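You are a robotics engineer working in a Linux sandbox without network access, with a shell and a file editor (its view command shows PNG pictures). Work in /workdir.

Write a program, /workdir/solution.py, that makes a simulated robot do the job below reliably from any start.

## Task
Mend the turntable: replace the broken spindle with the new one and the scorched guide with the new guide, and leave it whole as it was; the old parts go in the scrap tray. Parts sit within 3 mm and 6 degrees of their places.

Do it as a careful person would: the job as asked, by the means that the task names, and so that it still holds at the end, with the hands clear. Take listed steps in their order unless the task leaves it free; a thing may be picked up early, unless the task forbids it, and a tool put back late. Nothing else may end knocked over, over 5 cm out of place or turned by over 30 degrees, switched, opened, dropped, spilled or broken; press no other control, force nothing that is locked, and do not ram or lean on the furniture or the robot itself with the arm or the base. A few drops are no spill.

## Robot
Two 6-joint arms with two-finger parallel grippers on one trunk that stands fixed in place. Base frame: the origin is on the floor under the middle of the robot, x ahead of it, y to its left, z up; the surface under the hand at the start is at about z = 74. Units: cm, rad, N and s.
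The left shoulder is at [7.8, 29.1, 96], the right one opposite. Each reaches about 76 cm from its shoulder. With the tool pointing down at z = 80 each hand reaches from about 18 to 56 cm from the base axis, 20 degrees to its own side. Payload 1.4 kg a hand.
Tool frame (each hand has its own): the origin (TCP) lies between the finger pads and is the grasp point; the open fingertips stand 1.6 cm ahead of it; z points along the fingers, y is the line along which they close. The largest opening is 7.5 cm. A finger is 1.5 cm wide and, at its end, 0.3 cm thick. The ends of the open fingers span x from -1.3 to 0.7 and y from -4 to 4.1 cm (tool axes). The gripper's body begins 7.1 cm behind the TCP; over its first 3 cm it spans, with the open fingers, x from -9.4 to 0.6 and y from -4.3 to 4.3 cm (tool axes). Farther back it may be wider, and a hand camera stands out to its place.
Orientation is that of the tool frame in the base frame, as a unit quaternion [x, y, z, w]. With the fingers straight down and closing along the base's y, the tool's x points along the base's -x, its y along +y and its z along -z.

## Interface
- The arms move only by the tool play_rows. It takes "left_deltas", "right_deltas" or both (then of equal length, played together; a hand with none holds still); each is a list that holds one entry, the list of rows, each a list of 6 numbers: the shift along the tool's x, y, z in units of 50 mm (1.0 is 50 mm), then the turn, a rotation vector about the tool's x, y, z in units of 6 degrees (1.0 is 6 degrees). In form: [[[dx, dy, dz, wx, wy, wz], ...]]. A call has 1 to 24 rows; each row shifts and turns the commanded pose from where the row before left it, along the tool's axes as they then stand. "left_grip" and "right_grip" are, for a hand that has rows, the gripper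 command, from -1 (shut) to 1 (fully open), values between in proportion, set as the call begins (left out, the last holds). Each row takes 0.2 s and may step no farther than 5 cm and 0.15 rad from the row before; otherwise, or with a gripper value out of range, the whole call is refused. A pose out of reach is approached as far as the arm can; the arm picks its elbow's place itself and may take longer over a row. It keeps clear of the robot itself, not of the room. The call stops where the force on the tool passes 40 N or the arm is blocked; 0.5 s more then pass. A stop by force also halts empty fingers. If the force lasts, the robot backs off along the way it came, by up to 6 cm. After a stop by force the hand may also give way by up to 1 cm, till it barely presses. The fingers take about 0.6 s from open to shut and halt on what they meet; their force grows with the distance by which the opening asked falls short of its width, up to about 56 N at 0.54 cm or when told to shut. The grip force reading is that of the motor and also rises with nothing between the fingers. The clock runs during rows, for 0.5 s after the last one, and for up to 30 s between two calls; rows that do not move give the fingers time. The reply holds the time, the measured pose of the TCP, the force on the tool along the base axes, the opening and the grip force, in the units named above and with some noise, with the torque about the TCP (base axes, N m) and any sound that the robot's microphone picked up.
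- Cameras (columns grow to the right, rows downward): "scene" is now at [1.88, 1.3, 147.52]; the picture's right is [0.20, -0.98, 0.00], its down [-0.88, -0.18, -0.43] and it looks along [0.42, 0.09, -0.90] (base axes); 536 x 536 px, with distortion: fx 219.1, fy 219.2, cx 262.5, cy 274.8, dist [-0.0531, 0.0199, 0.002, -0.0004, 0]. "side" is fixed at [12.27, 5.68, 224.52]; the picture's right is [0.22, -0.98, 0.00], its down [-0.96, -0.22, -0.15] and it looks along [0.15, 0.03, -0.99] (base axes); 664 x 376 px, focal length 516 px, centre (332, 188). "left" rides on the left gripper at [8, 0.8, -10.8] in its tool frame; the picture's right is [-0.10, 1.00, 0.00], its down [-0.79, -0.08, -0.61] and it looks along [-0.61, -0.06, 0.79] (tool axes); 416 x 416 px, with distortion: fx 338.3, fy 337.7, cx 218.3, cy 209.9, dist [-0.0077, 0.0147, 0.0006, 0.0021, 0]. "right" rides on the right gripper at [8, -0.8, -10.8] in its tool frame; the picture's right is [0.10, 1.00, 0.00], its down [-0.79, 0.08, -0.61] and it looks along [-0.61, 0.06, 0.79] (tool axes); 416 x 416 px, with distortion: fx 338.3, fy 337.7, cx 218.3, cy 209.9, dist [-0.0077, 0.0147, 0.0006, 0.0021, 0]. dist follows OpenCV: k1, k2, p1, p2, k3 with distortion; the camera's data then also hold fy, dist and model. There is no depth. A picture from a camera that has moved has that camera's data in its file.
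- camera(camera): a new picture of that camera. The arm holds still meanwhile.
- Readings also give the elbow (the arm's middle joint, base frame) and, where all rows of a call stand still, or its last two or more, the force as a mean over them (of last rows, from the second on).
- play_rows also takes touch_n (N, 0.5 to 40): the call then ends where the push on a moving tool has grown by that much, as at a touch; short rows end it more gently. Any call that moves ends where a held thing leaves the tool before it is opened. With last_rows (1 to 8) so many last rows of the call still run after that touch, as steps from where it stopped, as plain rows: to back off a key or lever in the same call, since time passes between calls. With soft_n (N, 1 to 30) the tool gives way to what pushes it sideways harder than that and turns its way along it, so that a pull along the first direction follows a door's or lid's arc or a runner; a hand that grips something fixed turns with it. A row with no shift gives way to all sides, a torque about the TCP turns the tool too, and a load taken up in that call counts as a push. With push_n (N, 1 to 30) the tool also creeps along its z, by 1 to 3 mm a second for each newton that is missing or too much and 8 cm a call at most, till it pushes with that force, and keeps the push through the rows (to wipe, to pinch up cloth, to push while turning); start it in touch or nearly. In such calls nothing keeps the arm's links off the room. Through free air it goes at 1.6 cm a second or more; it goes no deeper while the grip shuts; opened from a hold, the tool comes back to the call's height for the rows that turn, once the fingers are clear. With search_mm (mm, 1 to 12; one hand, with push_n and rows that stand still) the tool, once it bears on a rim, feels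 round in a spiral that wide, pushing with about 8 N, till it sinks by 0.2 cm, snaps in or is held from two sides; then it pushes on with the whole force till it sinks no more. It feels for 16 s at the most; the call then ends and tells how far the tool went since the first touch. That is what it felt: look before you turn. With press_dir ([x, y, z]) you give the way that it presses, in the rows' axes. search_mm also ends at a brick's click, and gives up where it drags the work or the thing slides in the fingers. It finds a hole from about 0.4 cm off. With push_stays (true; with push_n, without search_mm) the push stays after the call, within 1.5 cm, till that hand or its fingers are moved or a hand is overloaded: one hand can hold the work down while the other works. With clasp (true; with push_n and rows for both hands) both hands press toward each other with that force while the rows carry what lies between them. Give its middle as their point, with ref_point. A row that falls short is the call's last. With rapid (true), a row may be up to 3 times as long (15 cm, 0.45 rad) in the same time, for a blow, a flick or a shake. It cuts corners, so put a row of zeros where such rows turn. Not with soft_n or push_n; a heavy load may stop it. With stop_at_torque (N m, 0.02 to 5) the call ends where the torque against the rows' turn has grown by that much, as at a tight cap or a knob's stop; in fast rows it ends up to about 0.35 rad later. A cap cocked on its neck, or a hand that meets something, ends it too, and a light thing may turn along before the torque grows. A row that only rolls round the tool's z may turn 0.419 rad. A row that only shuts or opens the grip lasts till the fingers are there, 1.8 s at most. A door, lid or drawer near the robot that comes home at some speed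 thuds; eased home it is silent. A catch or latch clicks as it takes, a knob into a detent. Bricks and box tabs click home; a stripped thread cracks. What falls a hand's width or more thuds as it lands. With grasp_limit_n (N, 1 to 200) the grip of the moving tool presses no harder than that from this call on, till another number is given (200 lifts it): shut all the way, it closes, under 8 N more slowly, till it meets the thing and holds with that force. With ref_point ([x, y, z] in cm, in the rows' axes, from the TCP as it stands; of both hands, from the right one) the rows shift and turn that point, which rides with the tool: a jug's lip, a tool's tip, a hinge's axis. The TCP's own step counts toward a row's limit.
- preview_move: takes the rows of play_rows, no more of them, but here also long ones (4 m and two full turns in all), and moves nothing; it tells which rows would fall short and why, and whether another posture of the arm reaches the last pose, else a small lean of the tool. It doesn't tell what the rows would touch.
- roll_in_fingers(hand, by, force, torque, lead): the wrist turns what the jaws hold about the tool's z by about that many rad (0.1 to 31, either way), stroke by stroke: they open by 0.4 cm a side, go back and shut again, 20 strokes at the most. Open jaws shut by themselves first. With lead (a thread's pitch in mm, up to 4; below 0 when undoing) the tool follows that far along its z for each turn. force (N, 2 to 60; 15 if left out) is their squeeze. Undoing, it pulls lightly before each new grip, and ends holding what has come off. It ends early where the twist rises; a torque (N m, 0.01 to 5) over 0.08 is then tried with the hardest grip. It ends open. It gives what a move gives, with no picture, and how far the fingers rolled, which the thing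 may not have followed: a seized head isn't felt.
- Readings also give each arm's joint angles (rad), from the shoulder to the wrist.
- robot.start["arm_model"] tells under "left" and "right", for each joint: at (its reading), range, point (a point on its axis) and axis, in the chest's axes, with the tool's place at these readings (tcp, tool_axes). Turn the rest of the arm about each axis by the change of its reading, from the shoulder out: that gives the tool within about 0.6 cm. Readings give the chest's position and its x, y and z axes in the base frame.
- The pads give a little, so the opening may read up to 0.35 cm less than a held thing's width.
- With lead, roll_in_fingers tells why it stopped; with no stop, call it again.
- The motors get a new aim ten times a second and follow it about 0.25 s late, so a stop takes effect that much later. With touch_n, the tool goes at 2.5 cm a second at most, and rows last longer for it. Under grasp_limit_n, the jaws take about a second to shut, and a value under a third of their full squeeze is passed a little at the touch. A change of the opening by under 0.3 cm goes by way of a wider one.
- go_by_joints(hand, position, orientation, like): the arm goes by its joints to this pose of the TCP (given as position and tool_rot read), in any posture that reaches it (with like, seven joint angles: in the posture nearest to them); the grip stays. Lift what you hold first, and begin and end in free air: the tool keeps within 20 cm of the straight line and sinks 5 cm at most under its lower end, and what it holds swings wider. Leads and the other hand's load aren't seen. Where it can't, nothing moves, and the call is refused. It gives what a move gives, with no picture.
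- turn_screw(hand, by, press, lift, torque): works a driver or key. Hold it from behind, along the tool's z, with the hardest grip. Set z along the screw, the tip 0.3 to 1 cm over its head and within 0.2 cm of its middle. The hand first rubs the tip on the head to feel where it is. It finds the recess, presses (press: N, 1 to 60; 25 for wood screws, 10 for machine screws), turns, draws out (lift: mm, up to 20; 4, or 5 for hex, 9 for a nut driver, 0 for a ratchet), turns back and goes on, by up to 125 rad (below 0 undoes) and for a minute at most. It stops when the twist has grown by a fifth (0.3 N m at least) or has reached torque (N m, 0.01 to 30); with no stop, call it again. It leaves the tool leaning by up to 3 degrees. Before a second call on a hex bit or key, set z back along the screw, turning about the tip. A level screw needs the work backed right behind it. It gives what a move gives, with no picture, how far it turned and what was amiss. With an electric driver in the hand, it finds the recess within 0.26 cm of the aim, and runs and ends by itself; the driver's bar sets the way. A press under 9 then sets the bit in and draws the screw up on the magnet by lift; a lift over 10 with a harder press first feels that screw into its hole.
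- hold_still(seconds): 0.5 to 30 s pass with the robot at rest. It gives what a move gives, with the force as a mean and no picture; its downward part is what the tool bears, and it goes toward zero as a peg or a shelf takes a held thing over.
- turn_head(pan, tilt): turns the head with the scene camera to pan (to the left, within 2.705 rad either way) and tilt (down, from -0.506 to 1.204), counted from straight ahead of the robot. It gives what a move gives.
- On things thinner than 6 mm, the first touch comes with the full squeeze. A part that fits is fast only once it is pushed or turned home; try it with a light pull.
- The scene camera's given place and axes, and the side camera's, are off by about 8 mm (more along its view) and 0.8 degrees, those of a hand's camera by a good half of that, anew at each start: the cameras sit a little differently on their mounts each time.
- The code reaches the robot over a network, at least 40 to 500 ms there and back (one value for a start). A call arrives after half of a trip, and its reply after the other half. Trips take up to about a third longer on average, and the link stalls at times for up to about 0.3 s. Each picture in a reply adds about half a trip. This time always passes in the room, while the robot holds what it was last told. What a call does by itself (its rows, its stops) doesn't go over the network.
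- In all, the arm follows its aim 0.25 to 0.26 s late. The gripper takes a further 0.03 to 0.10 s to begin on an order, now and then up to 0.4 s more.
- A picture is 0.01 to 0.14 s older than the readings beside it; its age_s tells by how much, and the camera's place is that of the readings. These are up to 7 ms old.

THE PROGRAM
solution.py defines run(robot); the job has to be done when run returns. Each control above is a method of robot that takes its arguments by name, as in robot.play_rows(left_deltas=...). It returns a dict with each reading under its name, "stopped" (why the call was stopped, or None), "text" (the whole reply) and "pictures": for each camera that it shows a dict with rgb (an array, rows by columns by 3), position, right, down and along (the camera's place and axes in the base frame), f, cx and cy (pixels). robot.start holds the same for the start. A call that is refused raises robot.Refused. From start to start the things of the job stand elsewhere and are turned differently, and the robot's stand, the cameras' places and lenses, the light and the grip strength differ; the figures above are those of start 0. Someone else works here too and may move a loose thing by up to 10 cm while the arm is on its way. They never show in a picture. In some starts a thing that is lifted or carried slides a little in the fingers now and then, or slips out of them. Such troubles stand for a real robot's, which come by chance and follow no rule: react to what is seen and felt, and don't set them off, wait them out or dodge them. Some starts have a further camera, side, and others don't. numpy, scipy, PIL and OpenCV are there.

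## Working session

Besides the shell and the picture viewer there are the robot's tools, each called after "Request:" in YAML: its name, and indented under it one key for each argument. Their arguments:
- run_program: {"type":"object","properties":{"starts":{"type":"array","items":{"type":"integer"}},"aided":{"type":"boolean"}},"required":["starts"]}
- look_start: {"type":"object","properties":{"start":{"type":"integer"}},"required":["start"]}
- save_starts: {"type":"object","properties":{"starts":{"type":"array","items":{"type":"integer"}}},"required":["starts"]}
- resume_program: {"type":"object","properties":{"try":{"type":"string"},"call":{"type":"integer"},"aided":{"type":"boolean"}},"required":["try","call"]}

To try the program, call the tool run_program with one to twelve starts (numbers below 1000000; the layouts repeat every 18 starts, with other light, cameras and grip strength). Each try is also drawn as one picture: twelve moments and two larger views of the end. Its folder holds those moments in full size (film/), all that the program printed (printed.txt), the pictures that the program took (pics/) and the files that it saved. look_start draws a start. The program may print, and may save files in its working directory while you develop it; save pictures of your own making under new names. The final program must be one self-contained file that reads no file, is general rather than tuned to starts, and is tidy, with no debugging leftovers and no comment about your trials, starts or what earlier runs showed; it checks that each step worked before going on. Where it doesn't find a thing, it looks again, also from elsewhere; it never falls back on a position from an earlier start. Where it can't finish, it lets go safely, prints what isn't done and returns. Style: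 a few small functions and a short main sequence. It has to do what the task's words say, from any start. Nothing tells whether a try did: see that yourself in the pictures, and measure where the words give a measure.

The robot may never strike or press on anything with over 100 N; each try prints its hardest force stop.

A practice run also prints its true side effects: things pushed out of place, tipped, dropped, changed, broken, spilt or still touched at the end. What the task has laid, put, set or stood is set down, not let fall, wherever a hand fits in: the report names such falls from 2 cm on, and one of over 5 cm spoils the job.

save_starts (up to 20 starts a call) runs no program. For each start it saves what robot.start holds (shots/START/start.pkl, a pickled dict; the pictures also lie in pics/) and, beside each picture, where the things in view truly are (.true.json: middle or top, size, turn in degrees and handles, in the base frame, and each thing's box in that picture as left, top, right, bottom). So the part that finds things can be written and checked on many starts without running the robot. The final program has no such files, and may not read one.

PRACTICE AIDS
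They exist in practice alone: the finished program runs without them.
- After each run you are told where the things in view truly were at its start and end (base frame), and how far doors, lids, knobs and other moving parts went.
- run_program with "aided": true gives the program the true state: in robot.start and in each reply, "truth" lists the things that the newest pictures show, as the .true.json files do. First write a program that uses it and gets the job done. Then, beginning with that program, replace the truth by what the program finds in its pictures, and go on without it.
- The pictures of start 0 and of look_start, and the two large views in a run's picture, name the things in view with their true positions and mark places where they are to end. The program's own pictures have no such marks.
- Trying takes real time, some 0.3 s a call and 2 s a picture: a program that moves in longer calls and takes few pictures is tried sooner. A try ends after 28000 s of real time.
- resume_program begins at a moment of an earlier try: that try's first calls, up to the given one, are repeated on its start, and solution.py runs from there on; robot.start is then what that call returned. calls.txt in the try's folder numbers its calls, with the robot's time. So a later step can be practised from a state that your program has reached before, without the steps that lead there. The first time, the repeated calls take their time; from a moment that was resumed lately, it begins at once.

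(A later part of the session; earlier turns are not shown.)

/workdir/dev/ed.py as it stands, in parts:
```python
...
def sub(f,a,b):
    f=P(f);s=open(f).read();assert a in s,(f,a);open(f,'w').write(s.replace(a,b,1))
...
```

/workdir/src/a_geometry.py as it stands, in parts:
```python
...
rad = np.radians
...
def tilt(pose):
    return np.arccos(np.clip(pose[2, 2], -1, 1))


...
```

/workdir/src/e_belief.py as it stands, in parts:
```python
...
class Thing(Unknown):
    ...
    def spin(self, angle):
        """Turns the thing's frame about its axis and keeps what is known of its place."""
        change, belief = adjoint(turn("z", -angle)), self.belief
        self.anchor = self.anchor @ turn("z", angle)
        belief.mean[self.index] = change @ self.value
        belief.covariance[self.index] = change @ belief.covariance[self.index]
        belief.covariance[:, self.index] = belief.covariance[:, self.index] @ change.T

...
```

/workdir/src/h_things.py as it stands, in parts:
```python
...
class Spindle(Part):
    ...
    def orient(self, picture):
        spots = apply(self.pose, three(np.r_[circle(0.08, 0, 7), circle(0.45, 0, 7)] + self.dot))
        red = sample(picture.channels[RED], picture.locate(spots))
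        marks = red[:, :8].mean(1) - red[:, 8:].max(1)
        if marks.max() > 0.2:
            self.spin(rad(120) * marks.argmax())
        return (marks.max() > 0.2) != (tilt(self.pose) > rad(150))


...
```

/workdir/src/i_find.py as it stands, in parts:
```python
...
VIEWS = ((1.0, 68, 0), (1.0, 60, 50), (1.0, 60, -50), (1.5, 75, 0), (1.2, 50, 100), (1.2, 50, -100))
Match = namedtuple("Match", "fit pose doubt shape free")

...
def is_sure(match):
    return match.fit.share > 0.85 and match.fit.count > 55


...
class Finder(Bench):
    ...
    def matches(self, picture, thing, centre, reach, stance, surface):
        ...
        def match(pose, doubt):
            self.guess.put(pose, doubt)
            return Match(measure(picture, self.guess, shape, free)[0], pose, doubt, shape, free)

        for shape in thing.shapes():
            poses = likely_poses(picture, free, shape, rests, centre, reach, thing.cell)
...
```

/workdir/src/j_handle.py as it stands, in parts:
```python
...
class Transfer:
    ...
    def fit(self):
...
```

```bash
cd /workdir && cat src/j_handle.py src/k_main.py
```

```text
# ---------------------------------------------------------------- picking and placing

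LEAST_ROOM, HAND_MARGIN = 0.12, 1.3
SLIDES = (([0.05, 0.03, 0.05], [0.3, 0.6, 0.15]), ([0.3, 0.1, 0.3], [3, 6, 1]), ([0.6, 0.2, 0.6], [8, 18, 5]))
Plan = namedtuple("Plan", "arm grasp goal")


class Retry(Exception):
    """A step did not work and is to be begun again."""


def need(condition, trouble):
    if not condition:
        raise Retry(trouble)


def in_fingers(tool, cm, degrees):
    """Doubt about a part's pose, given along and about the axes of the tool that holds it."""
    slopes = adjoint(tool @ shift(PAD))
    return slopes @ spread(cm, degrees) @ slopes.T


def hand_fits(bench, arm, part, pose, grasp, margin):
    """Whether the open hand has room at a part with this pose; toward the fingertips it needs less."""
    tool = pose @ grasp.tool
    hand = bench.arm_balls(arm, tool, hand_balls(grasp.opening))
    hand[:, 3] += np.minimum(0.1 * norm(hand[:, :3] - tool[:3, 3], axis=1), margin) - 0.35
    blocks_view = "holder" not in part.watchers and arm.outward * (tool[1, 3] - bench.base.point[1]) < -3
    return not blocks_view and bench.gap(arm, hand, [part, bench.other(arm)]) > 0


def carrying_way(bench, part, plan):
    """Balls for the arm and its load at each pose of a free way from the part to its goal; empty if none."""
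    hand = np.r_[hand_balls(plan.grasp.widths[1]), placed(inv(plan.grasp.tool), part.balls)]
    start, end = (up(part.lift) @ pose @ plan.grasp.tool for pose in (part.pose, plan.goal))
    way = bench.route(plan.arm, start, end, hand, [part, bench.other(plan.arm)])
    stations = [up(-part.lift) @ start, *way, up(-part.lift) @ end, up(3) @ end] if way else []
    return [bench.arm_balls(plan.arm, pose, hand) for pose in plan.arm.path(stations, 5.0)]


def watching_posts(bench, part, plan):
    """Poses from which the other hand's camera sees the part over the base, clear of the way that it comes."""
    helper, point, distance = bench.other(plan.arm), bench.base.point + UP, part.distance + 4
    way = np.concatenate(carrying_way(bench, part, plan))
    holder = bench.arm_balls(plan.arm, plan.goal @ plan.grasp.tool, hand_balls(0))
    present = [helper.pose] if faces(helper, point, distance) else []
    for view in chain(present, bench.viewpoints(helper, point, distance, 62)):
        eye = apply(view, helper.mount[:3, 3])
        edges = apply(plan.goal, part.rim(apply(inv(plan.goal), eye)))
        rays = apply(inv(view @ helper.mount), edges + UP)
        if ((np.abs(rays[:, :2]) < 0.58 * rays[:, 2:]).all() and in_sight(eye, edges, holder) > 55
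                and in_sight(eye, point[None], holder) and clearance(bench.arm_balls(helper, view), way) > 4):
            yield view


def ways_to_hold(bench, part, pose, goals, arms, margin=HAND_MARGIN):
    """Arms and grasps that suit the pose and a goal: first those that leave the joints room and have not failed."""
    options = []
    turns = [norm(to_twist(inv(pose) @ goal)[3:]) for goal in goals]
    for (rank, arm), grasp in product(enumerate(arms), part.grasps):
        room = min(arm.room(pose @ grasp.tool), 0.5)
        if room > LEAST_ROOM and hand_fits(bench, arm, part, pose, grasp, margin):
            cost = grasp.cost + 0.2 * rank + 0.15 * sum(near(pose @ grasp.tool, tool, 5, 30) for tool in part.failed)
            for goal, angle in zip(goals, turns):
                least = min(room, arm.room(goal @ grasp.tool))
                if least > LEAST_ROOM:
                    options.append((cost + 0.02 * angle - least, Plan(arm, grasp, goal)))
    plans = (plan for _, plan in sorted(options, key=lambda option: option[0]))
    return (plan for plan in plans if hand_fits(bench, plan.arm, part, plan.goal, plan.grasp, margin))


def make_plan(bench, part, goals, arms, margin=HAND_MARGIN):
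    plans = islice(ways_to_hold(bench, part, part.pose, goals, arms, margin), 30)
    return next((plan for plan in plans if carrying_way(bench, part, plan)), None)


class Transfer:
    """One hand takes one part from where it lies to a goal."""

    def __init__(self, bench, part, plan):
        self.bench, self.part, self.plan = bench, part, plan
        self.origin, self.droop, self.begun = part.pose, 0.0, False
        self.arm, self.grasp, self.goal = plan
        self.helper, self.free_trim = bench.other(self.arm), self.arm.trim
        self.watchers = [self.arm if role == "holder" else self.helper for role in part.watchers]

    def holds(self):
        least, most = self.grasp.widths
        return self.part.holder is self.arm and least < self.arm.opening < most and self.arm.squeeze > 8

    def check(self):
        """Makes sure that the part is still held, and follows how it hangs."""
        need(self.holds(), "it is not between the fingers")
        part, tool, before = self.part, self.grasp.tool, self.droop
        self.droop = -np.sign(tool[:2, 1] @ tool[:2, 3]) * part.droop(self.arm.opening)
        part.anchor = shift(PAD) @ turn("x", self.droop - before) @ shift(-PAD) @ part.anchor

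    def post_helper(self):
        bench, helper = self.bench, self.helper
        posts = islice(watching_posts(bench, self.part, self.plan), 6 if helper in self.watchers else 0)
        if any(near(helper.pose, post, 0.01, 0.1) or bench.travel(helper, post) for post in posts):
            bench.see_hub(bench.look(helper))
        else:
            bench.park(helper)

    def reach(self):
        """Brings the open fingers round the part, looking on the way whether it is still there."""
        bench, arm, part, tool = self.bench, self.arm, self.part, self.grasp.tool
        arm.grip(self.grasp.opening)
        need(bench.travel(arm, part.pose @ tool @ up(-4.5)), "there is no way to it")
        for back in (1.8, 0):
            need(arm not in self.watchers or bench.see(bench.look(arm), part), "it has been moved")
            self.begun = True
            arm.settle(part.pose @ tool @ up(-back), 0.2, tries=3, step=0.6)
        need(near(arm.pose, part.pose @ tool, 0.6, 3), "the hand is blocked")

    def shut(self):
        """Shuts the fingers; their opening tells if they have gone too deep or not deep enough, and they try anew."""
        arm, part, (least, most) = self.arm, self.part, self.part.snug
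        arm.grip(0, part.force)
        for _ in range(4):
            if self.grasp.widths[0] < arm.opening < least:
                part.anchor = up(-0.22) @ part.anchor
            elif arm.opening > min(self.grasp.widths[1], most):
                part.anchor, least = up(0.35 if arm.opening > 1 else 0.18) @ part.anchor, 0
            else:
                return
            arm.grip(self.grasp.opening)
            arm.settle(part.pose @ self.grasp.tool, 0.1, tries=2, step=0.6)
            arm.grip(0, part.force)

    def pick(self):
        arm, part, tool = self.arm, self.part, self.grasp.tool
        self.reach()
        self.origin, self.free_trim = part.pose, arm.trim
        self.shut()
        start, opening = arm.pose, arm.opening
        caught = from_twist(to_twist(inv(start) @ part.pose @ tool) * [1, 0, 1, 0, 1, 0])
        part.put(start @ caught @ inv(tool), in_fingers(tool, [0.3, 0.1, 0.25], [3, 3, 1.3 if part.weight else 3]), arm)
        self.check()
        arm.load = (apply(part.local, -1.5 * UP), part.weight)
        for height in (0.6 * part.lift,) * bool(part.weight) + tuple(part.lift + np.arange(3)):
            self.move(up(height) @ self.origin, step=0.4)
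            need(not part.weight or arm.opening < opening + 0.09, "it sags in the fingers")
            if height >= part.lift and part.point[2] > self.origin[2, 3] + part.lift - 1:
                return
        raise Retry("it does not come loose")

    def watch(self, picture):
        """Sees how the part sits in the fingers, allowing for a slide if it is not where it was."""
        before = self.bench.belief.covariance.copy()
        for cm, degrees in SLIDES:
            self.part.loosen(in_fingers(inv(self.part.local), cm, degrees))
            if self.bench.see(picture, self.part):
                return True
        self.bench.belief.covariance = before
        return False

    def glance(self):
        if self.arm in self.watchers:
            self.watch(self.bench.look(self.arm))

    def move(self, pose, **options):
        self.arm.move(pose @ inv(self.part.local), **options)
        self.check()

    def carry(self, pose):
        arrived = self.bench.travel(self.arm, pose @ inv(self.part.local), 1.5 if self.part.weight else 2.0)
        self.check()
        need(arrived, "its way is blocked")

    def steer(self, goal):
        """Holds the part where the shoulder can swing it down onto the goal while the other joints stick."""
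        arm, part, goal = self.arm, self.part, goal @ self.part.foot
        for _ in range(8):
            foot = part.pose @ part.foot
            hover, landing = arm.swung(goal, goal[2, 3] + part.hover), arm.swung(foot, goal[2, 3])
            if near(landing, goal, 0.07, 1.5) and near(foot, hover, 0.35, 3):
                return
            pose = (arm.nudged(foot, hover[:3, 3]) if near(landing, goal, 0.6, 1.4) else hover) @ inv(part.foot)
            need(arm.room(pose @ inv(part.local)) > 0.02, "it sits askew in the fingers")
            self.move(pose, step=0.5)

    def align(self, seat):
        """Steers the part over its seat on the base by pictures that show both."""
        bench, seen = self.bench, 0
        for looker in islice(cycle(self.watchers[::-1]), 6):
            picture = bench.look(looker)
            bench.see_hub(picture)
            if self.watch(picture):
                seen += 1
                self.steer(up(self.part.entry) @ bench.base.pose @ seat)
            if seen == 3:
                break
        need(seen, "it is not to be seen in the fingers")

    def lower(self, goal):
        self.move(self.arm.swung(self.part.pose, goal[2, 3] - 0.2), step=0.25, press=1.0)

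    def set_down(self, goal):
        self.carry(up(self.part.lift) @ goal)
        self.glance()
        self.move(self.arm.swung(goal, goal[2, 3] + 1.2), step=0.5)
        self.lower(goal)

    def press_home(self, home):
        """Presses a part that has entered its socket till it snaps in: the deeper it is, the harder."""
        arm, part = self.arm, self.part
        for force, height in ((4, part.entry), (8, 0.5), (13, 0.5)):
            if part.point[2] < home[2, 3] + height:
                foot = arm.nudged(part.pose @ part.foot, (home @ part.foot)[:3, 3])
                self.move(foot @ inv(part.foot), step=0.25, press=force)
            if self.bench.snapped:
                return

    def insert(self, seat):
        """Tells whether the part has gone home; if not, it is lifted off again."""
        arm, part = self.arm, self.part
        self.align(seat)
        home = self.bench.base.pose @ seat
        self.lower(up(part.entry) @ home)
        if part.entry:
            self.press_home(home)
        if near(part.pose, home, 0.5 if part.entry else 0.7, 8):
            return True
        self.move(arm.nudged(part.pose, np.r_[part.point[:2], home[2, 3] + part.entry + part.hover]), step=0.25)
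        return False

    def release(self):
        """Lets the support take the part over, opens the fingers and draws them away."""
        arm, part, pose = self.arm, self.part, self.arm.pose
        if part.holder:
            part.fallen = not self.holds()
            part.come_to_rest()
            if part.fallen and norm(part.point[:2] - self.origin[:2, 3]) < 2:
                part.put(self.origin, LOOSE)
        if arm.load[1] or part.entry:
            arm.load, arm.trim = NO_LOAD, self.free_trim
            arm.move(pose, press=0)
        arm.grip(self.grasp.opening)
        arm.move(pose @ up(-2.5), up(3) @ pose @ up(-3.5), step=0.6)
        self.begun = False

    def let_go(self):
        """Puts a part that is still held back where it was taken from, and frees the hand."""
        if self.holds():
            with suppress(Retry):
                self.set_down(self.origin)
        if self.begun:
            self.release()

    def lay(self):
        self.bench.park(self.helper)
        self.pick()
        self.glance()
        self.set_down(self.goal)
        self.release()

    def fit(self):
        seat = min(self.part.seats, key=lambda seat: norm(to_twist(inv(self.goal) @ self.bench.base.pose @ seat)))
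        self.post_helper()
        self.pick()
        self.glance()
        self.carry(up(self.part.lift) @ self.goal)
        need(any(self.insert(seat) for _ in range(6)), "it does not go home")
        self.release()


# ---------------------------------------------------------------- the job

LEEWAYS = (0.15, 0.15, 0.16, 0.17, 0.18, 0.2, 0.22, 0.24, 0.24, 0.24, 0.24, 0.24)
GUIDE_LEEWAYS = (0.21, 0.22, 0.23, 0.24, 0.25, 0.26)
TRUST, GLASS_SHIFT = np.array([[0.15], [1.0]]), np.array([[0.28], [0.0]])


class Job(Finder):
    """The steps of the repair; each is repeated until the pictures show it done."""

    def bring(self, part, arrived, goals, arms, fitting=False):
        """Takes the part to one of the goals, by way of the bare table if no grasp suits both ends."""
        for leeway in LEEWAYS:
            self.require(part)
            if arrived(leeway):
                return
            poses = goals()
            plan = make_plan(self, part, poses, arms)
            transfer = Transfer(self, part, plan or self.plan_regrasp(part, poses, arms))
            try:
                if plan and fitting:
                    transfer.fit()
                else:
                    transfer.lay()
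            except Retry as trouble:
                print(f"{part.name}: {trouble}; trying again")
                part.failed += (transfer.origin @ transfer.grasp.tool,)
                part.loosen(spread(0.4, 3))
            finally:
                transfer.let_go()
        raise GiveUp(f"the {part.name} does not get to its place")

    def stopovers(self, part, goals, arms, spare):
        """Lists of poses on the bare table that bring the part nearer to its goals, the most useful first."""
        def leading(poses, targets):
            good = np.array([any(ways_to_hold(self, part, pose, targets, arms)) for pose in poses])
            safe = good & np.roll(good, 1) & np.roll(good, -1)
            return list(compress(poses, safe if safe.any() else good))

        wish = apply(self.base.pose, [-12, 34 * arms[0].outward, -5])
        place = self.free_place(arms[0], part, wish, wish, spare)
        stands = spins(shift(place) @ part.rests[0], 0, 360, 15)
        yield leading(stands, goals)
        if tilt(part.pose) > rad(20):
            turned = spins(part.lying_at(place), 0, 360, 15)
            yield leading(turned, goals)
            yield stands
            yield leading(turned, stands)
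            yield spins(shift(place) @ part.on_edge, 0, 360, 15)

    def plan_regrasp(self, part, goals, arms):
        """Tries a place near by, then a roomy one; at last the hand makes do with less room."""
        for margin, spare in product((HAND_MARGIN, HAND_MARGIN / 2), (1.8, 9)):
            for poses in self.stopovers(part, goals, arms, spare):
                plan = make_plan(self, part, poses, arms, margin)
                if plan:
                    return plan
        raise GiveUp(f"no hand can take the {part.name}")

    def near_seat(self, part, pose, distance):
        return any(near(self.base.pose @ seat, pose, distance, 4) for seat in part.seats)

    def seated(self, part, leeway):
        """A part that snaps into a socket is centred by that."""
        centred = self.snapped if part.entry else norm(apply(inv(self.base.pose), part.point)[:2]) < leeway
        return centred and self.near_seat(part, part.pose, 0.5)

    def install(self, part, arms, arrived=None):
        def goals():
            return [self.base.pose @ seat for seat in part.seats]

        self.bring(part, arrived or partial(self.seated, part), goals, arms, fitting=True)

    def in_tray(self, part):
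        self.require(self.tray)
        return (np.abs(apply(inv(self.tray.pose) @ part.pose, part.balls[:, :3])) < [11.3, 12.3, 3]).all()

    def scrap(self, part):
        """A part that has fallen into the tray is taken up again and set down, if a hand fits in."""
        def goals():
            floor = self.tray.pose @ up(-2.6)
            rest = part.lying_at(floor[:3, 3]) if tilt(part.pose) > rad(40) else floor @ part.rests[0]
            return spins(rest, 0, 360, 15)

        self.bring(part, lambda _: self.in_tray(part), goals, [self.right, self.left])
        if part.fallen:
            with suppress(GiveUp):
                self.bring(part, lambda _: self.in_tray(part) and not part.fallen, goals, [self.right, self.left])

    def take_out(self, part):
        """Once an old part is off the base the work can go on; the tray is checked again at the end."""
        try:
            self.scrap(part)
        except GiveUp:
            if norm(part.point - self.base.point) < 20:
                raise

    def set_platter_aside(self):
        platter, guide = self.platter, self.new_guide

        def arrived(_):
            return platter.point[2] < TABLE_Z + 3 and norm(platter.point - guide.point) > platter.radius + 6

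        def goals():
            place = self.free_place(self.left, platter, apply(self.base.pose, [0, 48, -5]), [38, 45])
            return spins(shift(place) @ platter.rests[0], 0, 360, 10)

        self.bring(platter, arrived, goals, [self.left])

    def find_old_guide(self):
        """The new guide is to be turned as the old one is."""
        base, guide = self.base, self.old_guide
        pictures = filter(self.see_hub, self.views(self.right, base.point, 30))
        in_well = [(guide.rests, base.point[2] - 0.4)]
        if not any(self.spot(picture, guide, base.point, 1, in_well) for picture in pictures):
            self.require(guide)
        self.new_guide.seats = spins(GUIDE_SEAT @ turn("z", yaw(inv(base.pose) @ guide.pose)), 0, 360, 120)

    def replace_spindle(self):
        self.take_out(self.old_spindle)
        self.put_spindle_in()

    def put_spindle_in(self):
        self.install(self.new_spindle, [self.right, self.left])

    def replace_guide(self):
        self.take_out(self.old_guide)
        self.put_guide_in()

    def put_guide_in(self):
        """The platter must not lie on the guide or in its way."""
        self.new_guide.loosen(spread(0.4, 2))
        self.find(self.new_guide, patience=1)
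        self.set_platter_aside()
        self.install(self.new_guide, [self.left, self.right])

    def misfits(self):
        """How far platter and guide lie off the spindle, from two sides: glass shifts things along a view."""
        parts, ways, offsets = (self.platter, self.new_guide), [], []
        for arm in (self.right, self.left):
            for picture in islice(self.views(arm, self.base.point + 3 * UP, 38), 3):
                self.see_hub(picture)
                spindle, *poses = found = [self.sighting(picture, part) for part in (self.new_spindle, *parts)]
                if all(pose is not None for pose in found) and self.near_seat(self.new_guide, poses[1], 1.5):
                    way = turn("z", -heading(self.base.point - arm.camera.point))[:2, :2]
                    ways.extend(TRUST * way)
                    offsets.extend(TRUST * (way @ (poses - spindle)[:, :2, 3].T + GLASS_SHIFT))
                    break
        return norm(np.linalg.lstsq(ways, offsets, rcond=None)[0], axis=0) if ways else (np.inf, np.inf)

    def put_platter_back(self):
        """The platter may push the guide aside or ride up on the spindle; then both are put in anew."""
        platter, misfits = self.platter, np.full(2, np.inf)

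        def arrived(leeway):
            height = apply(inv(self.base.pose @ PLATTER_SEAT), platter.point)[2]
            if height < -1.3:
                return False
            misfits[:] = self.misfits() if height < 0.33 else np.inf
            if not self.near_seat(platter, platter.pose, 0.6):
                misfits[0] = np.inf
            return misfits[0] < min(leeway + 0.06, 0.25) or misfits[1] > guide_leeway

        for attempt, guide_leeway in enumerate(GUIDE_LEEWAYS):
            if attempt or not self.snapped:
                self.set_platter_aside()
                self.put_spindle_in()
                self.put_guide_in()
            self.install(platter, [self.left, self.right], arrived)
            if misfits[1] <= guide_leeway and self.snapped:
                return
        raise GiveUp("the platter does not settle on the guide")

    def check_scrap(self):
        self.scrap(self.old_spindle)
        self.scrap(self.old_guide)

    def clear_hands(self):
        for arm in (self.left, self.right, self.left):
            self.park(arm)


def run(robot):
    job = Job(robot)
    to_do = {"find the things": job.survey,
             "take the platter off": job.set_platter_aside,
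             "see how the old guide lies": job.find_old_guide,
             "replace the spindle": job.replace_spindle,
             "replace the guide": job.replace_guide,
             "put the platter back": job.put_platter_back,
             "check the scrap tray": job.check_scrap}
    try:
        for name, step in list(to_do.items()):
            step()
            del to_do[name]
        print("The turntable is mended.")
    except GiveUp as reason:
        print(f"Stopped, as {reason}. Not done: {', '.join(to_do)}.")
    finally:
        job.clear_hands()
```

```bash
cd /workdir && cat src/g_bench.py src/f_arm.py; cat dev/ed.py; cat mk.py
```

```text
# ---------------------------------------------------------------- moving about the bench

SIGHT = np.array([-0.42, 0.0, 0.9075])


class GiveUp(Exception):
    """The job cannot go on."""


def sight_line(arm, pose, point):
    """Balls from the camera to a point; near that they may be in the way of other things."""
    return np.linspace([*apply(pose, arm.mount[:3, 3]), 0], [*point, -3], 30)


def faces(arm, point, distance):
    """Whether the hand's camera has a good view of the point from where it is."""
    seen = apply(inv(arm.pose), point) - arm.mount[:3, 3]
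    return 0.65 * distance < norm(seen) < 1.7 * distance and seen @ SIGHT > 0.99 * norm(seen)


class Bench:
    """Both arms and all things; finds ways and viewpoints that keep clear of them."""

    def __init__(self, robot):
        self.belief = Belief()
        self.left, self.right = Arm(robot, self.belief, "left"), Arm(robot, self.belief, "right")
        self.things, self.parts = [], []

    def add(self, kind, name):
        self.things.append(kind(self.belief, name))
        return self.things[-1]

    def other(self, arm):
        return self.left if arm is self.right else self.right

    @property
    def snapped(self):
        """A spindle snaps as it goes home on the shaft, and pops as it comes off."""
        return max(self.left.last_sound, self.right.last_sound)[1] != "pop"

    def hand(self, arm):
        """Balls that stand for the hand and what it holds, in the tool's frame."""
        held = [placed(thing.local, thing.balls) for thing in self.things if thing.holder is arm]
        return np.concatenate([hand_balls(arm.opening), *held])

    def arm_balls(self, arm, pose, hand=None):
        """The hand and the arm's links at a pose of the tool."""
        joints = (arm.shoulder.local @ joint_frames(joint_angles(arm.from_shoulder(pose))))[:, :3, 3]
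        links = balls(np.linspace(joints[1:3], joints[2:4], 7)[1:].reshape(-1, 3), LINK_RADIUS)
        return np.r_[placed(pose, self.hand(arm) if hand is None else hand), links]

    def gap(self, arm, some_balls, but=()):
        """The least distance from the balls to anything but this arm and the things named."""
        points, radii, other = some_balls[:, :3], some_balls[:, 3], self.other(arm)
        found = [points[:, 2] - TABLE_Z, np.where(radii < LINK_RADIUS, distances(ROBOT_SOLIDS, points), np.inf)]
        others = [] if other in but else [self.arm_balls(other, other.pose) + [0, 0, 0, 1.5]]
        for thing in self.things:
            if thing.known and not thing.holder and thing not in but:
                if thing.solids:
                    found.append(distances(thing.solids, apply(inv(thing.pose), points)))
                else:
                    others.append(placed(thing.pose, thing.balls))
        return min([(np.min(found, 0) - radii).min()] + [clearance(some_balls, group) for group in others])

    def allows(self, arm, pose, gap, room, hand=None, but=()):
        return arm.room(pose) > room and self.gap(arm, self.arm_balls(arm, pose, hand), but) > gap

    def route(self, arm, start, goal, hand=None, but=()):
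        """Stations of a free way to the goal, as low as will do, or None."""
        gap = min(1.5, *(self.gap(arm, self.arm_balls(arm, pose, hand), but) - 0.15 for pose in (start, goal)))
        room = min(0.03, arm.room(start) - 0.01)
        lowest = min(start[2, 3], goal[2, 3])
        heights = [lowest] + [height for height in (82, 84, 86, 88, 91, 95, 100) if height > lowest]
        for out, height, bow in product((0, 6, 12), heights, (None, 0, -5)):
            first, last = (arm.from_shoulder(self.lifted(arm, pose, height, out)) for pose in (start, goal))
            middle = [last] if bow is None else chord(first, last, bow)
            way = [arm.in_room(tool) for tool in (first, *middle)] + [goal]
            passed = arm.path([start, *way], 1.5)
            if all(self.allows(arm, pose, gap, room, hand, but) for pose in passed[3::6] + passed):
                return way
        return None

    @staticmethod
    def lifted(arm, pose, height, out):
        ahead = np.clip(36 - pose[0, 3], 0, out)
        pose = shift(ahead, 0, max(0, height - pose[2, 3])) @ pose
        swing = turn("z", heading(pose[:3, 3] - SHOULDERS[arm.side]))
        pivot = shift(pose[:3, 3]) @ swing
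        leaning = [pivot @ turn("y", -rad(lean)) @ inv(pivot) @ pose for lean in (0, 10, 20, 30)]
        return next((tool for tool in leaning[:1 if arm.load[1] else 4] if arm.room(tool) > 0.08), pose)

    def travel(self, arm, goal, step=3.0):
        way = self.route(arm, arm.pose, goal)
        return way is not None and arm.move(*way, step=step)

    def viewpoints(self, arm, point, distance, elevation=65, azimuth=0):
        """Tool poses from which the hand's camera sees the point, those nearest to the wish first."""
        ahead = heading(point - SHOULDERS[arm.side])
        wishes = product(range(-120, 121, 15), (-30, -20, -10, 0, 10), (0.7, 0.85, 1, 1.2, 1.45), (0, -25, 25))
        for aside, higher, farther, roll in sorted(wishes, key=lambda w: norm(np.subtract(w, (0, 0, 1, 0))
                                                                              / (45, 12, 0.25, 25))):
            view = (turn("z", ahead + rad(azimuth + aside)) @ turn("y", rad(elevation + higher - 65)) @ FINGERS_DOWN
                    @ from_twist(np.r_[0, 0, 0, SIGHT * rad(roll)]))
            pose = shift(point) @ view @ shift(-arm.mount[:3, 3] - SIGHT * distance * farther)
            if self.allows(arm, pose, 2.0, 0.12) and self.gap(arm, sight_line(arm, pose, point), self.parts) > 0:
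                yield pose

    def face(self, arm, point, distance, elevation=65, azimuth=0):
        """Turns the hand's camera toward a point."""
        poses = self.viewpoints(arm, point, distance, elevation, azimuth)
        return any(self.travel(arm, pose) for pose in islice(poses, 8))

    def park(self, arm):
        pose = shift(32, 42 * arm.outward, 97) @ turn("z", rad(25) * arm.outward) @ FINGERS_DOWN
        return near(arm.pose, pose, 3, 10) or self.travel(arm, pose)

    def look(self, arm):
        """A picture from the hand's camera, with both hands masked out."""
        picture = arm.look()
        if arm.opening > FULL_OPENING - 0.1:
            observe(picture, arm.fingers, lambda eye: finger_outline(arm.opening), picture.free)
        blank_hand(picture.free, picture, inv(arm.camera.local), arm.opening)
        other = self.other(arm)
        tool = inv(arm.camera.pose) @ other.pose
        for x, y, z, radius in placed(inv(arm.camera.pose), self.arm_balls(other, other.pose)):
            if z > 3 and radius > 1.4 and np.hypot(x, y) < 1.5 * z:
                centre = np.round(picture.pixels(np.array([x, y, z]))).astype(int)
                cv2.circle(picture.free, centre.tolist(), int(radius * picture.focal[0] / z), 0, -1)
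        if tool[2, 3] > 12:
            blank_fingers(picture.free, picture, tool, other.opening, 5)
        return picture

    def unhidden(self, picture, thing, level):
        """The part of the picture in which nothing known hides what lies at this level."""
        free = picture.free.copy()
        for other in self.things:
            if other.known and other is not thing and not (other.clear and thing in self.parts):
                hulls = [apply(other.pose, corners(solid)) for solid in other.solids]
                for hull in hulls or [ball[:3] + circle(ball[3], 0, 8) for ball in placed(other.pose, other.balls)]:
                    above = apply(inv(picture.camera.pose), np.maximum(hull, [-np.inf, -np.inf, level]))
                    if hull[:, 2].max() > level + 0.3 and above[:, 2].min() > 1:
                        blank(free, picture, above, 2)
        return free


# ---------------------------------------------------------------- one arm

STIFFNESS = np.array([80.0, 80.0, 80.0, 11.0, 10.0, 10.0])
FRICTION = np.array([3.6, 4.5, 3.6, 9.5, 10.0, 9.5]) / 1000
UNREAD_SAG = rad([0.0, 0.04, 0.0, 0.34, 0.6, 0.6])
PLAY = rad([0.1, 0.0, 0.0, 0.0, 0.0, 0.1])
FULL_OPENING = 7.5
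NO_LOAD = (np.zeros(3), 0.0)
STILL = [[0.0] * 6] * 2


def sweep(start, goal, step):
    """Tool poses seen from the shoulder: round the shoulder, tipping no more than start and goal differ."""
    first, last = joint_angles(start), joint_angles(goal)
    swing = wrap(heading(goal[:3, 3]) - heading(start[:3, 3]))
    spin = last[0] - first[0] - last[5] + first[5]
    spin += wrap(yaw(goal @ inv(start)) - spin)
    unswung, unspun = apply(turn("z", -swing), goal[:3, 3]), turn("z", -spin) @ goal
    count = int(np.ceil(max(norm(goal[:3, 3] - start[:3, 3]), 28 * np.abs(last - first).max(), 1e-6) / step))
    poses = []
    for share in np.arange(1, count + 1) / count:
        poses.append(turn("z", share * spin) @ between(start, unspun, share))
        poses[-1][:3, 3] = apply(turn("z", share * swing), start[:3, 3] + share * (unswung - start[:3, 3]))
    return poses


def chord(start, goal, bow):
    """A sweep along the straight line, bowed ahead by so much."""
    poses = sweep(start, goal, 9.0)
    for share, pose in zip(np.linspace(0, 1, len(poses) + 1)[1:], poses):
        pose[:3, 3] = start[:3, 3] + share * (goal[:3, 3] - start[:3, 3]) + [bow * np.sin(np.pi * share), 0, 0]
    return poses


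def rows_between(start, goal, pace=1.0):
    twist = to_twist(inv(start) @ goal)
    count = int(np.ceil(max(norm(twist[:3]) / 4.8, norm(twist[3:]) / 0.145, 1e-6) / pace))
    moves = Rotation.from_rotvec(-np.outer(np.arange(count) / count, twist[3:])).apply(twist[:3])
    return [(np.r_[move / 5, twist[3:] / rad(6)] / count).round(6).tolist() for move in moves]


class Arm:
    """Moves the tool to true poses: it allows for the joints' friction, sag and false readings."""

    def __init__(self, robot, belief, side):
        self.robot, self.side = robot, side
        self.outward = np.sign(SHOULDERS[side][1])
        lean = np.r_[0, 0, -0.15, rad([-0.38 * self.outward, -0.83, 0])]
        self.shoulder = Unknown(belief, shift(SHOULDERS[side]) @ from_twist(lean), spread([0.5, 0.4, 0.3], 0.3))
        self.offsets = Unknown(belief, np.eye(4), np.diag(rad([0.7, 0.9, 0.7, 1.8, 1.5, 2.8]) ** 2))
        self.offsets.value[:] = rad([0, 0.55, 0.15, 0, 0, 0])
        self.stray = Unknown(belief, np.eye(4), spread(0.1, 0.2))
        self.slack, self.trim, self.load, self.last_sound = np.zeros(6), np.zeros(6), NO_LOAD, (0.0, "")
        self.read(robot.start)
        self.command, self.stopped = joint_frames(self.angles)[-1], False
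        self.mount = inv(shift(SHOULDERS[side]) @ self.command) @ Picture(robot.start["pictures"][side]).pose
        self.camera = Thing(belief, "camera")
        self.camera.put(self.pose @ self.mount, spread([0.28, 0.28, 0.55], 0.45), self)
        self.fingers = Thing(belief, "fingers")
        self.fingers.put(self.pose, spread(0.01, 0.05), self)

    def read(self, reply):
        self.posture, self.opening = list(reply[self.side + "_joint angles"]), reply[self.side + "_grip_width"]
        self.squeeze = reply[self.side + "_gripper_force"]
        swing, lift, _, elbow, pitch, bend, roll = self.posture
        self.angles = np.array([swing, lift, elbow, pitch, bend - np.pi / 2, roll])
        self.angles[[0, 4, 5]] *= -self.outward

    def note(self, reply):
        before = self.angles
        self.read(reply)
        for sound in re.findall("snap|pop", str(reply.get("heard"))):
            self.last_sound = (reply["t"], sound)
        keep = np.exp(-norm(self.angles - before) / 0.8)
        self.stray.loosen((1 - keep ** 2) * spread(0.1, 0.2), keep)
        self.slack = np.clip(self.slack + before - self.angles, -PLAY, PLAY)

    def torques(self, angles):
        """Joint torques from the arm's own weight and from its load."""
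        frames = joint_frames(angles)
        return own_torques(frames), weight_torques(frames, apply(frames[-1], self.load[0]), self.load[1])

    def unread(self, angles):
        return self.offsets.value + self.slack + UNREAD_SAG * sum(self.torques(angles))

    @property
    def frames(self):
        return self.shoulder.local @ joint_frames(self.angles + self.unread(self.angles))

    @property
    def pose(self):
        return self.frames[-1] @ self.stray.local

    def slopes(self):
        return (self.shoulder.columns(adjoint(self.shoulder.local)) + self.stray.columns(adjoint(self.pose))
                + self.offsets.columns(joint_twists(self.frames)))

    def from_shoulder(self, pose):
        return inv(self.shoulder.local) @ pose @ inv(self.stray.local)

    def in_room(self, tool):
        return self.shoulder.local @ tool @ self.stray.local

    def path(self, stations, step):
        """The poses that the tool passes on its way through the stations."""
        tools = [self.from_shoulder(pose) for pose in stations]
        return [self.in_room(tool) for start, goal in zip(tools, tools[1:]) for tool in sweep(start, goal, step)]

    def room(self, pose):
        """How far the joints stay from their limits at this pose."""
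        return joint_room(joint_angles(self.from_shoulder(pose)) - self.offsets.value)

    def swung(self, pose, height):
        """The pose as the shoulder's lifting joint alone would bring it to this height."""
        joint = self.frames[1]
        for _ in range(2):
            rise = np.cross(joint[:3, 1], pose[:3, 3] - joint[:3, 3])[2]
            pose = joint @ turn("y", (height - pose[2, 3]) / rise) @ inv(joint) @ pose
        return pose

    def nudged(self, pose, point):
        """The pose as the three large joints alone would bring it to a point near by."""
        twists = adjoint(inv(pose)) @ joint_twists(self.frames)[:, :3]
        return pose @ from_twist(twists @ np.linalg.solve(twists[:3], apply(inv(pose), point)))

    def call(self, rows, **options):
        try:
            reply = self.robot.play_rows(**{self.side + "_deltas": [rows]}, **options)
        except self.robot.Refused:
            return False
        self.note(reply)
        return not reply["stopped"] and "out of reach" not in reply["text"]

    def play(self, rows, **options):
        """Plays rows; tells whether they all ran to their end."""
        if all(self.call(rows[first:first + 24], **options) for first in range(0, len(rows), 24)):
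            return True
        self.call(STILL)
        if self.opening < 0.1 or not self.load[1]:
            self.load, self.trim = NO_LOAD, np.zeros(6)
        self.command, self.stopped = joint_frames(self.holding_aim(self.angles))[-1], True
        return False

    def restate(self):
        """A stop leaves the robot's commanded pose known only roughly; this sets it anew."""
        with suppress(self.robot.Refused):
            reply = self.robot.go_by_joints(
                hand=self.side, position=(self.command[:3, 3] + SHOULDERS[self.side]).tolist(),
                orientation=Rotation.from_matrix(self.command[:3, :3]).as_quat().tolist(), like=self.posture)
            self.note(reply)
            self.stopped = bool(reply["stopped"])

    def holding_aim(self, angles):
        own, load = self.torques(angles)
        return angles + self.trim - (load + 0.03 * own) / STIFFNESS

    def move(self, *goals, step=2.5, press=None, **options):
        """Goes through the goals; with press (N) it ends bearing down on whatever it meets."""
        if self.stopped:
            self.restate()
        aims, before, lead = [], self.angles, np.zeros(6)
        for tool in map(self.from_shoulder, self.path([self.pose, *goals], step)):
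            angles = joint_angles(tool)
            angles = angles - self.unread(angles)
            lead, before = np.clip(lead + (angles - before) / 0.003, -1, 1), angles
            rest = self.holding_aim(angles)
            aims.append(rest + lead * (FRICTION + PLAY + 0.15 * np.abs(sum(self.torques(angles))) / STIFFNESS))
        if press is None:
            aims += [aims[-1], aims[-1], rest]
        else:
            push = weight_torques(joint_frames(angles), tool[:3, 3], press) / STIFFNESS
            aims += list(aims[-1] + np.outer(np.linspace(0, 1, 3 + int(abs(press))), push))
        commands = [joint_frames(within_range(aim))[-1] for aim in aims]
        rows = sum(map(rows_between, commands, commands[1:]), rows_between(self.command, commands[0], 0.2))
        self.command = commands[-1]
        done = self.play(rows, **options)
        if done and press is None and joint_room(angles) > 0.03:
            error = np.clip(angles - self.angles, -0.04, 0.04)
            self.trim = np.clip(self.trim + 0.8 * error - 0.55 * np.clip(error, -0.01, 0.01), -0.08, 0.08)
        return done

    def settle(self, goal, cm=0.15, degrees=1.0, tries=4, step=1.0):
        for _ in range(tries):
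            if near(self.pose, goal, cm, degrees):
                return True
            self.move(goal, step=step)
        return False

    def grip(self, opening, force=200):
        self.play(STILL, grasp_limit_n=force, **{self.side + "_grip": 2 * opening / FULL_OPENING - 1})

    def look(self):
        self.play(STILL[:1])
        self.stray.loosen(spread(0.05, 0.05))
        return Picture(self.robot.camera(camera=self.side)["pictures"][self.side], self.camera)


def P(f): return '/workdir/'+f if '/' in f else '/workdir/src/%s.py'%f
def sub(f,a,b):
    f=P(f);s=open(f).read();assert a in s,(f,a);open(f,'w').write(s.replace(a,b,1))
def cut(f,a,b,new=''):
    f=P(f);s=open(f).read();i=s.index(a);j=s.index(b,i+1) if b else len(s);open(f,'w').write(s[:i]+new+s[j:])
import sys,glob,pickle,zlib,base64
script=sys.argv[1];out=''.join(open(f).read() for f in sorted(glob.glob('/workdir/src/*.py')))
if script!='final':
    if len(sys.argv)>2:
        out+='CALL0=%s\n'%sys.argv[3]
        f=glob.glob('/workdir/runs/%s*/snaps.pkl'%sys.argv[2])
        if f: out+='SNAP=%r\n'%base64.b64encode(zlib.compress(pickle.load(open(sorted(f)[0],'rb'))[int(sys.argv[3])]))
    out+=''.join(open('/workdir/dev/%s.py'%n).read() for n in ['rec']+script.split('+'))
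open('/workdir/solution.py','w').write(out);compile(out,'solution.py','exec')
```

```bash
cd /workdir/dev && cat > e.py <<'EOF'
from ed import *
sub('h_things','''        marks = red[:, :8].mean(1) - red[:, 8:].max(1)
        if marks.max() > 0.2:
            self.spin(rad(120) * marks.argmax())
        return (marks.max() > 0.2) != (tilt(self.pose) > rad(150))
''','''        marks = red[:, :8].mean(1) - np.median(red[:, 8:], axis=1)
        shown = marks.max() > max(0.12, 2 * np.median(marks))
        if shown:
            self.spin(rad(120) * marks.argmax())
        return shown != (tilt(self.pose) > rad(100))
''')
sub('i_find','''"fit pose doubt shape free")''','''"fit pose doubt shape free usual")''')
sub('i_find','''    return match.fit.share > 0.85 and match.fit.count > 55''','''    return match.usual and match.fit.share > 0.85 and match.fit.count > 55''')
sub('i_find','''pose, doubt, shape, free)

        for shape''','''pose, doubt, shape, free, stance is thing.rests)

        for shape''')
EOF
python e.py && cd .. && python mk.py z0 048_start139 202 && ls runs | tail -12
```

```text
047_start132
047_start133
048_start134
048_start135
048_start136
048_start137
048_start138
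048_start139
048_start140
048_start141
049_start134
050_start139
```

Request:
resume_program:
  try: "048_start139"
  call: 202
  aided: true

```text
start 139: the program ran to its end; ended at 776 s after 200 calls; force stops 0; side effects: none; picture: runs/051_start139/film.png
truly, at the start (base frame, cm): new guide middle [42.5, 39.4, 74.7], turned -57.0 degrees; glass platter middle [43.0, 8.0, 81.1], turned -90.0 degrees; new spindle middle [26.0, -16.7, 75.4], turned 6.0 degrees; scorched guide middle [43.0, 8.0, 79.2], turned -40.0 degrees; scrap top [49.5, -24.0, 74.4], turned -90.0 degrees; drilled block middle [31.5, -17.0, 74.8], turned -90.0 degrees; third new guide wheel middle [34.5, 39.0, 74.7], turned to -0.0 degrees (shut 0.0, open 360.0); scrap tray middle [49.5, -24.0, 75.5], turned -90.0 degrees; second new guide wheel middle [46.1, 46.6, 74.7], turned to -0.0 degrees (shut 0.0, open 360.0)
truly, at the end (base frame, cm): new guide middle [42.8, 8.0, 79.2], turned -41.0 degrees; glass platter middle [42.8, 8.1, 81.1], turned -88.0 degrees; broken spindle middle [50.4, -24.6, 75.8], turned -95.0 degrees; scorched guide middle [49.9, -24.2, 75.1], turned -45.0 degrees; scrap top [49.5, -24.0, 74.4], turned -90.0 degrees; third scorched guide wheel middle [42.1, -26.2, 75.1], turned to -0.3 degrees (shut 0.0, open 360.0); drilled block middle [31.5, -17.0, 74.8], turned -90.0 degrees; scrap tray middle [49.5, -24.0, 75.5], turned -90.0 degrees; first scorched guide wheel middle [55.5, -29.9, 75.1], turned to 51.7 degrees (shut 0.0, open 360.0); second scorched guide wheel middle [52.0, -16.5, 75.1], turned to -12.6 degrees (shut 0.0, open 360.0)
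truly, parts that move: third new guide wheel turns from 0 (shut) to 360 (open) degrees: -0 at the start, -0 to 1.5 on the way, 1.5 at the end; second new guide wheel turns from 0 (shut) to 360 (open) degrees: -0 at the start, -1.1 to -0 on the way, -1.1 at the end; third scorched guide wheel turns from 0 (shut) to 360 (open) degrees: 0.4 at the start, -0.4 to 3.1 on the way, -0.3 at the end; first scorched guide wheel turns from 0 (shut) to 360 (open) degrees: 50.7 at the start, 50 to 53 on the way, 51.7 at the end; second scorched guide wheel turns from 0 (shut) to 360 (open) degrees: -9.5 at the start, -12.6 to -9.5 on the way, -12.6 at the end; first new guide wheel turns from 0 (shut) to 360 (open) degrees: 0 at the start, 0 to 2.8 on the way, 2.8 at the end
```

```bash
cd /workdir && cat runs/051_start139/printed.txt | cut -c1-200 | tail; cat dev/z0.py dev/zd.py; cat dev/sm.py | head -40
```

```text
def main(r):
    b=Job(r);steps=[b.survey,b.set_platter_aside,b.find_old_guide,b.replace_spindle,b.replace_guide,b.put_platter_back,b.check_scrap,b.clear_hands]
    b.stage=0;restore(b)
    for i in range(b.stage,len(steps)):
        b.stage=i;dprint('=====',steps[i].__name__,len(r.log)-1);steps[i]()
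_carry=Transfer.carry;DROP={'rng':None,'n':{}}
CH={'glass platter':0.6,'new spindle':0.8,'new guide':0.4,'scorched guide':0.3,'broken spindle':0.3}
def carry_(self,pose):
    arm,part=self.arm,self.part
    if DROP['rng'] is None: DROP['rng']=np.random.default_rng(int(arm.robot.start['pictures']['left']['rgb'].astype(int).sum()))
    rng=DROP["rng"];key=part.name
    if SNAP: return _carry(self,pose)
    if not DROP['n'].get(key) and rng.random()<CH[key]:
        DROP['n'][key]=1;way=self.bench.route(arm,arm.pose,pose@inv(part.local))
        if way:
            path=arm.path([arm.pose,*way],1.5)
            if key=='glass platter':
                d=np.array([norm(((q@part.local)[:3,3]-self.bench.base.point)[:2]) for q in path]);k=abs(d-rng.uniform(2,30)).argmin()
            else: k=rng.integers(len(path))
            arm.move(*path[:k+1],step=2);dprint('>> DEVDROP',part.name,part.point)
            arm.grip(min(7.4,arm.opening+2.5));arm.load=NO_LOAD;arm.trim=self.free_trim;arm.move(arm.pose@up(-1.5));arm.grip(0);self.check()
    _carry(self,pose)
Transfer.carry=carry_
"""one line per run: calls per stage, platter grips"""
from u import *
import sys,re
for d in sorted(glob.glob('/workdir/runs/%s*'%sys.argv[1])):
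    t=open(d+'/dbg.txt').read();n=[int(x) for x in re.findall(r'^===== \w+ (\d+)',t,re.M)];L=pickle.load(open(d+'/log.pkl','rb'))
    g=[(i,o['left_grip_width']) for i,(m,k,o) in enumerate(L) if k.get('left_grip')==-1 and k.get('grasp_limit_n')==200]
    print(d.split('/')[-1],np.diff(n+[len(L)]),'grips',''.join(('>' if j and i-g[j-1][0]<6 else ' ')+'%.2f'%w for j,(i,w) in enumerate(g)),'leant',sum('leant' in o.get('text','') for m,k,o in L),'stops',t.count('STOP'),[o['heard'] for m,k,o in L if o.get('heard')])
```

View /workdir/runs/051_start139/film.png

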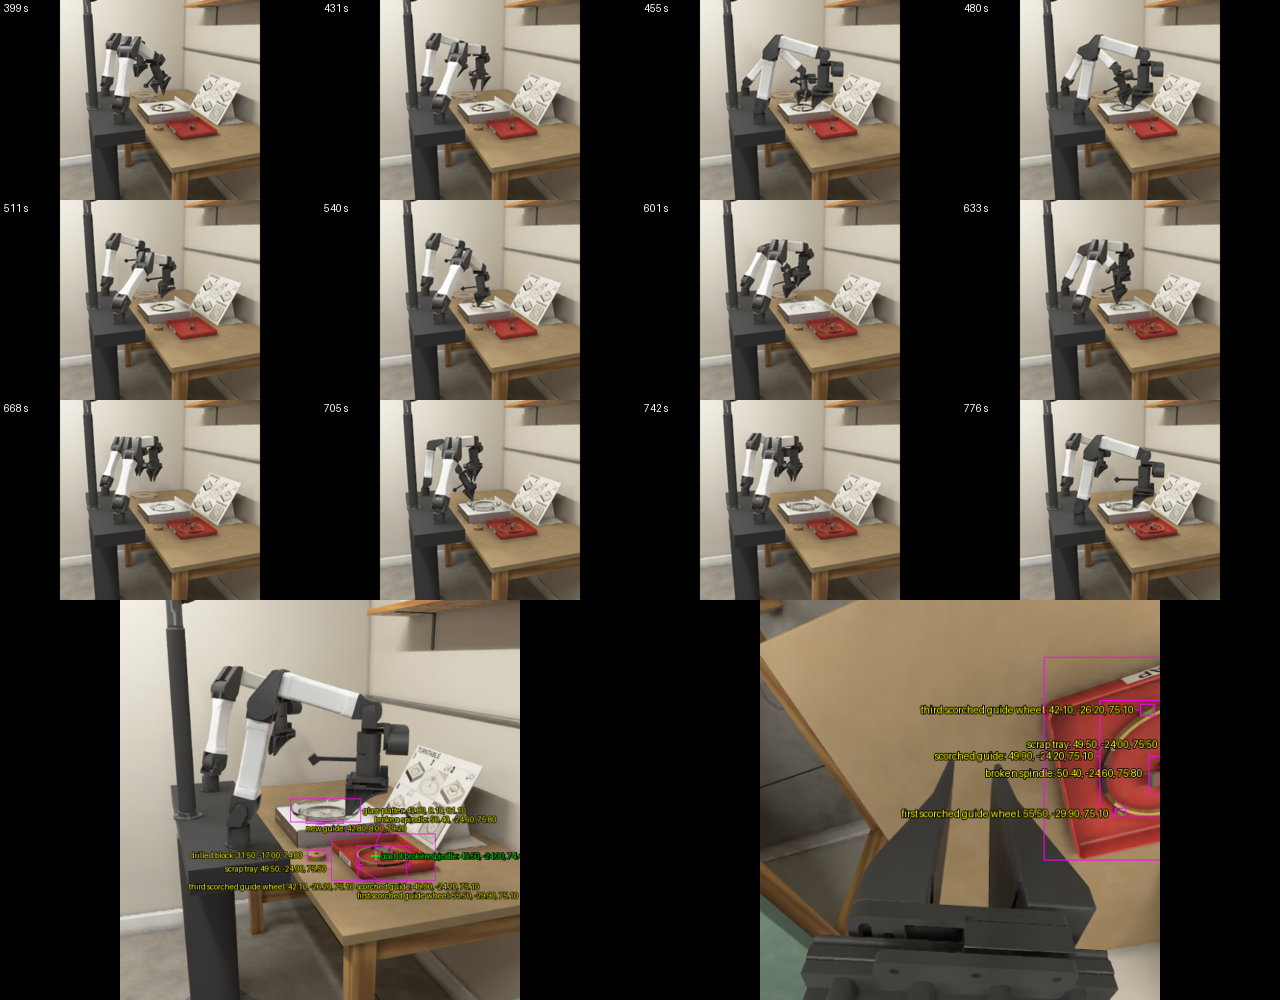

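```bash
cd /workdir && python mk.py z0
```

```text
(no output)
```

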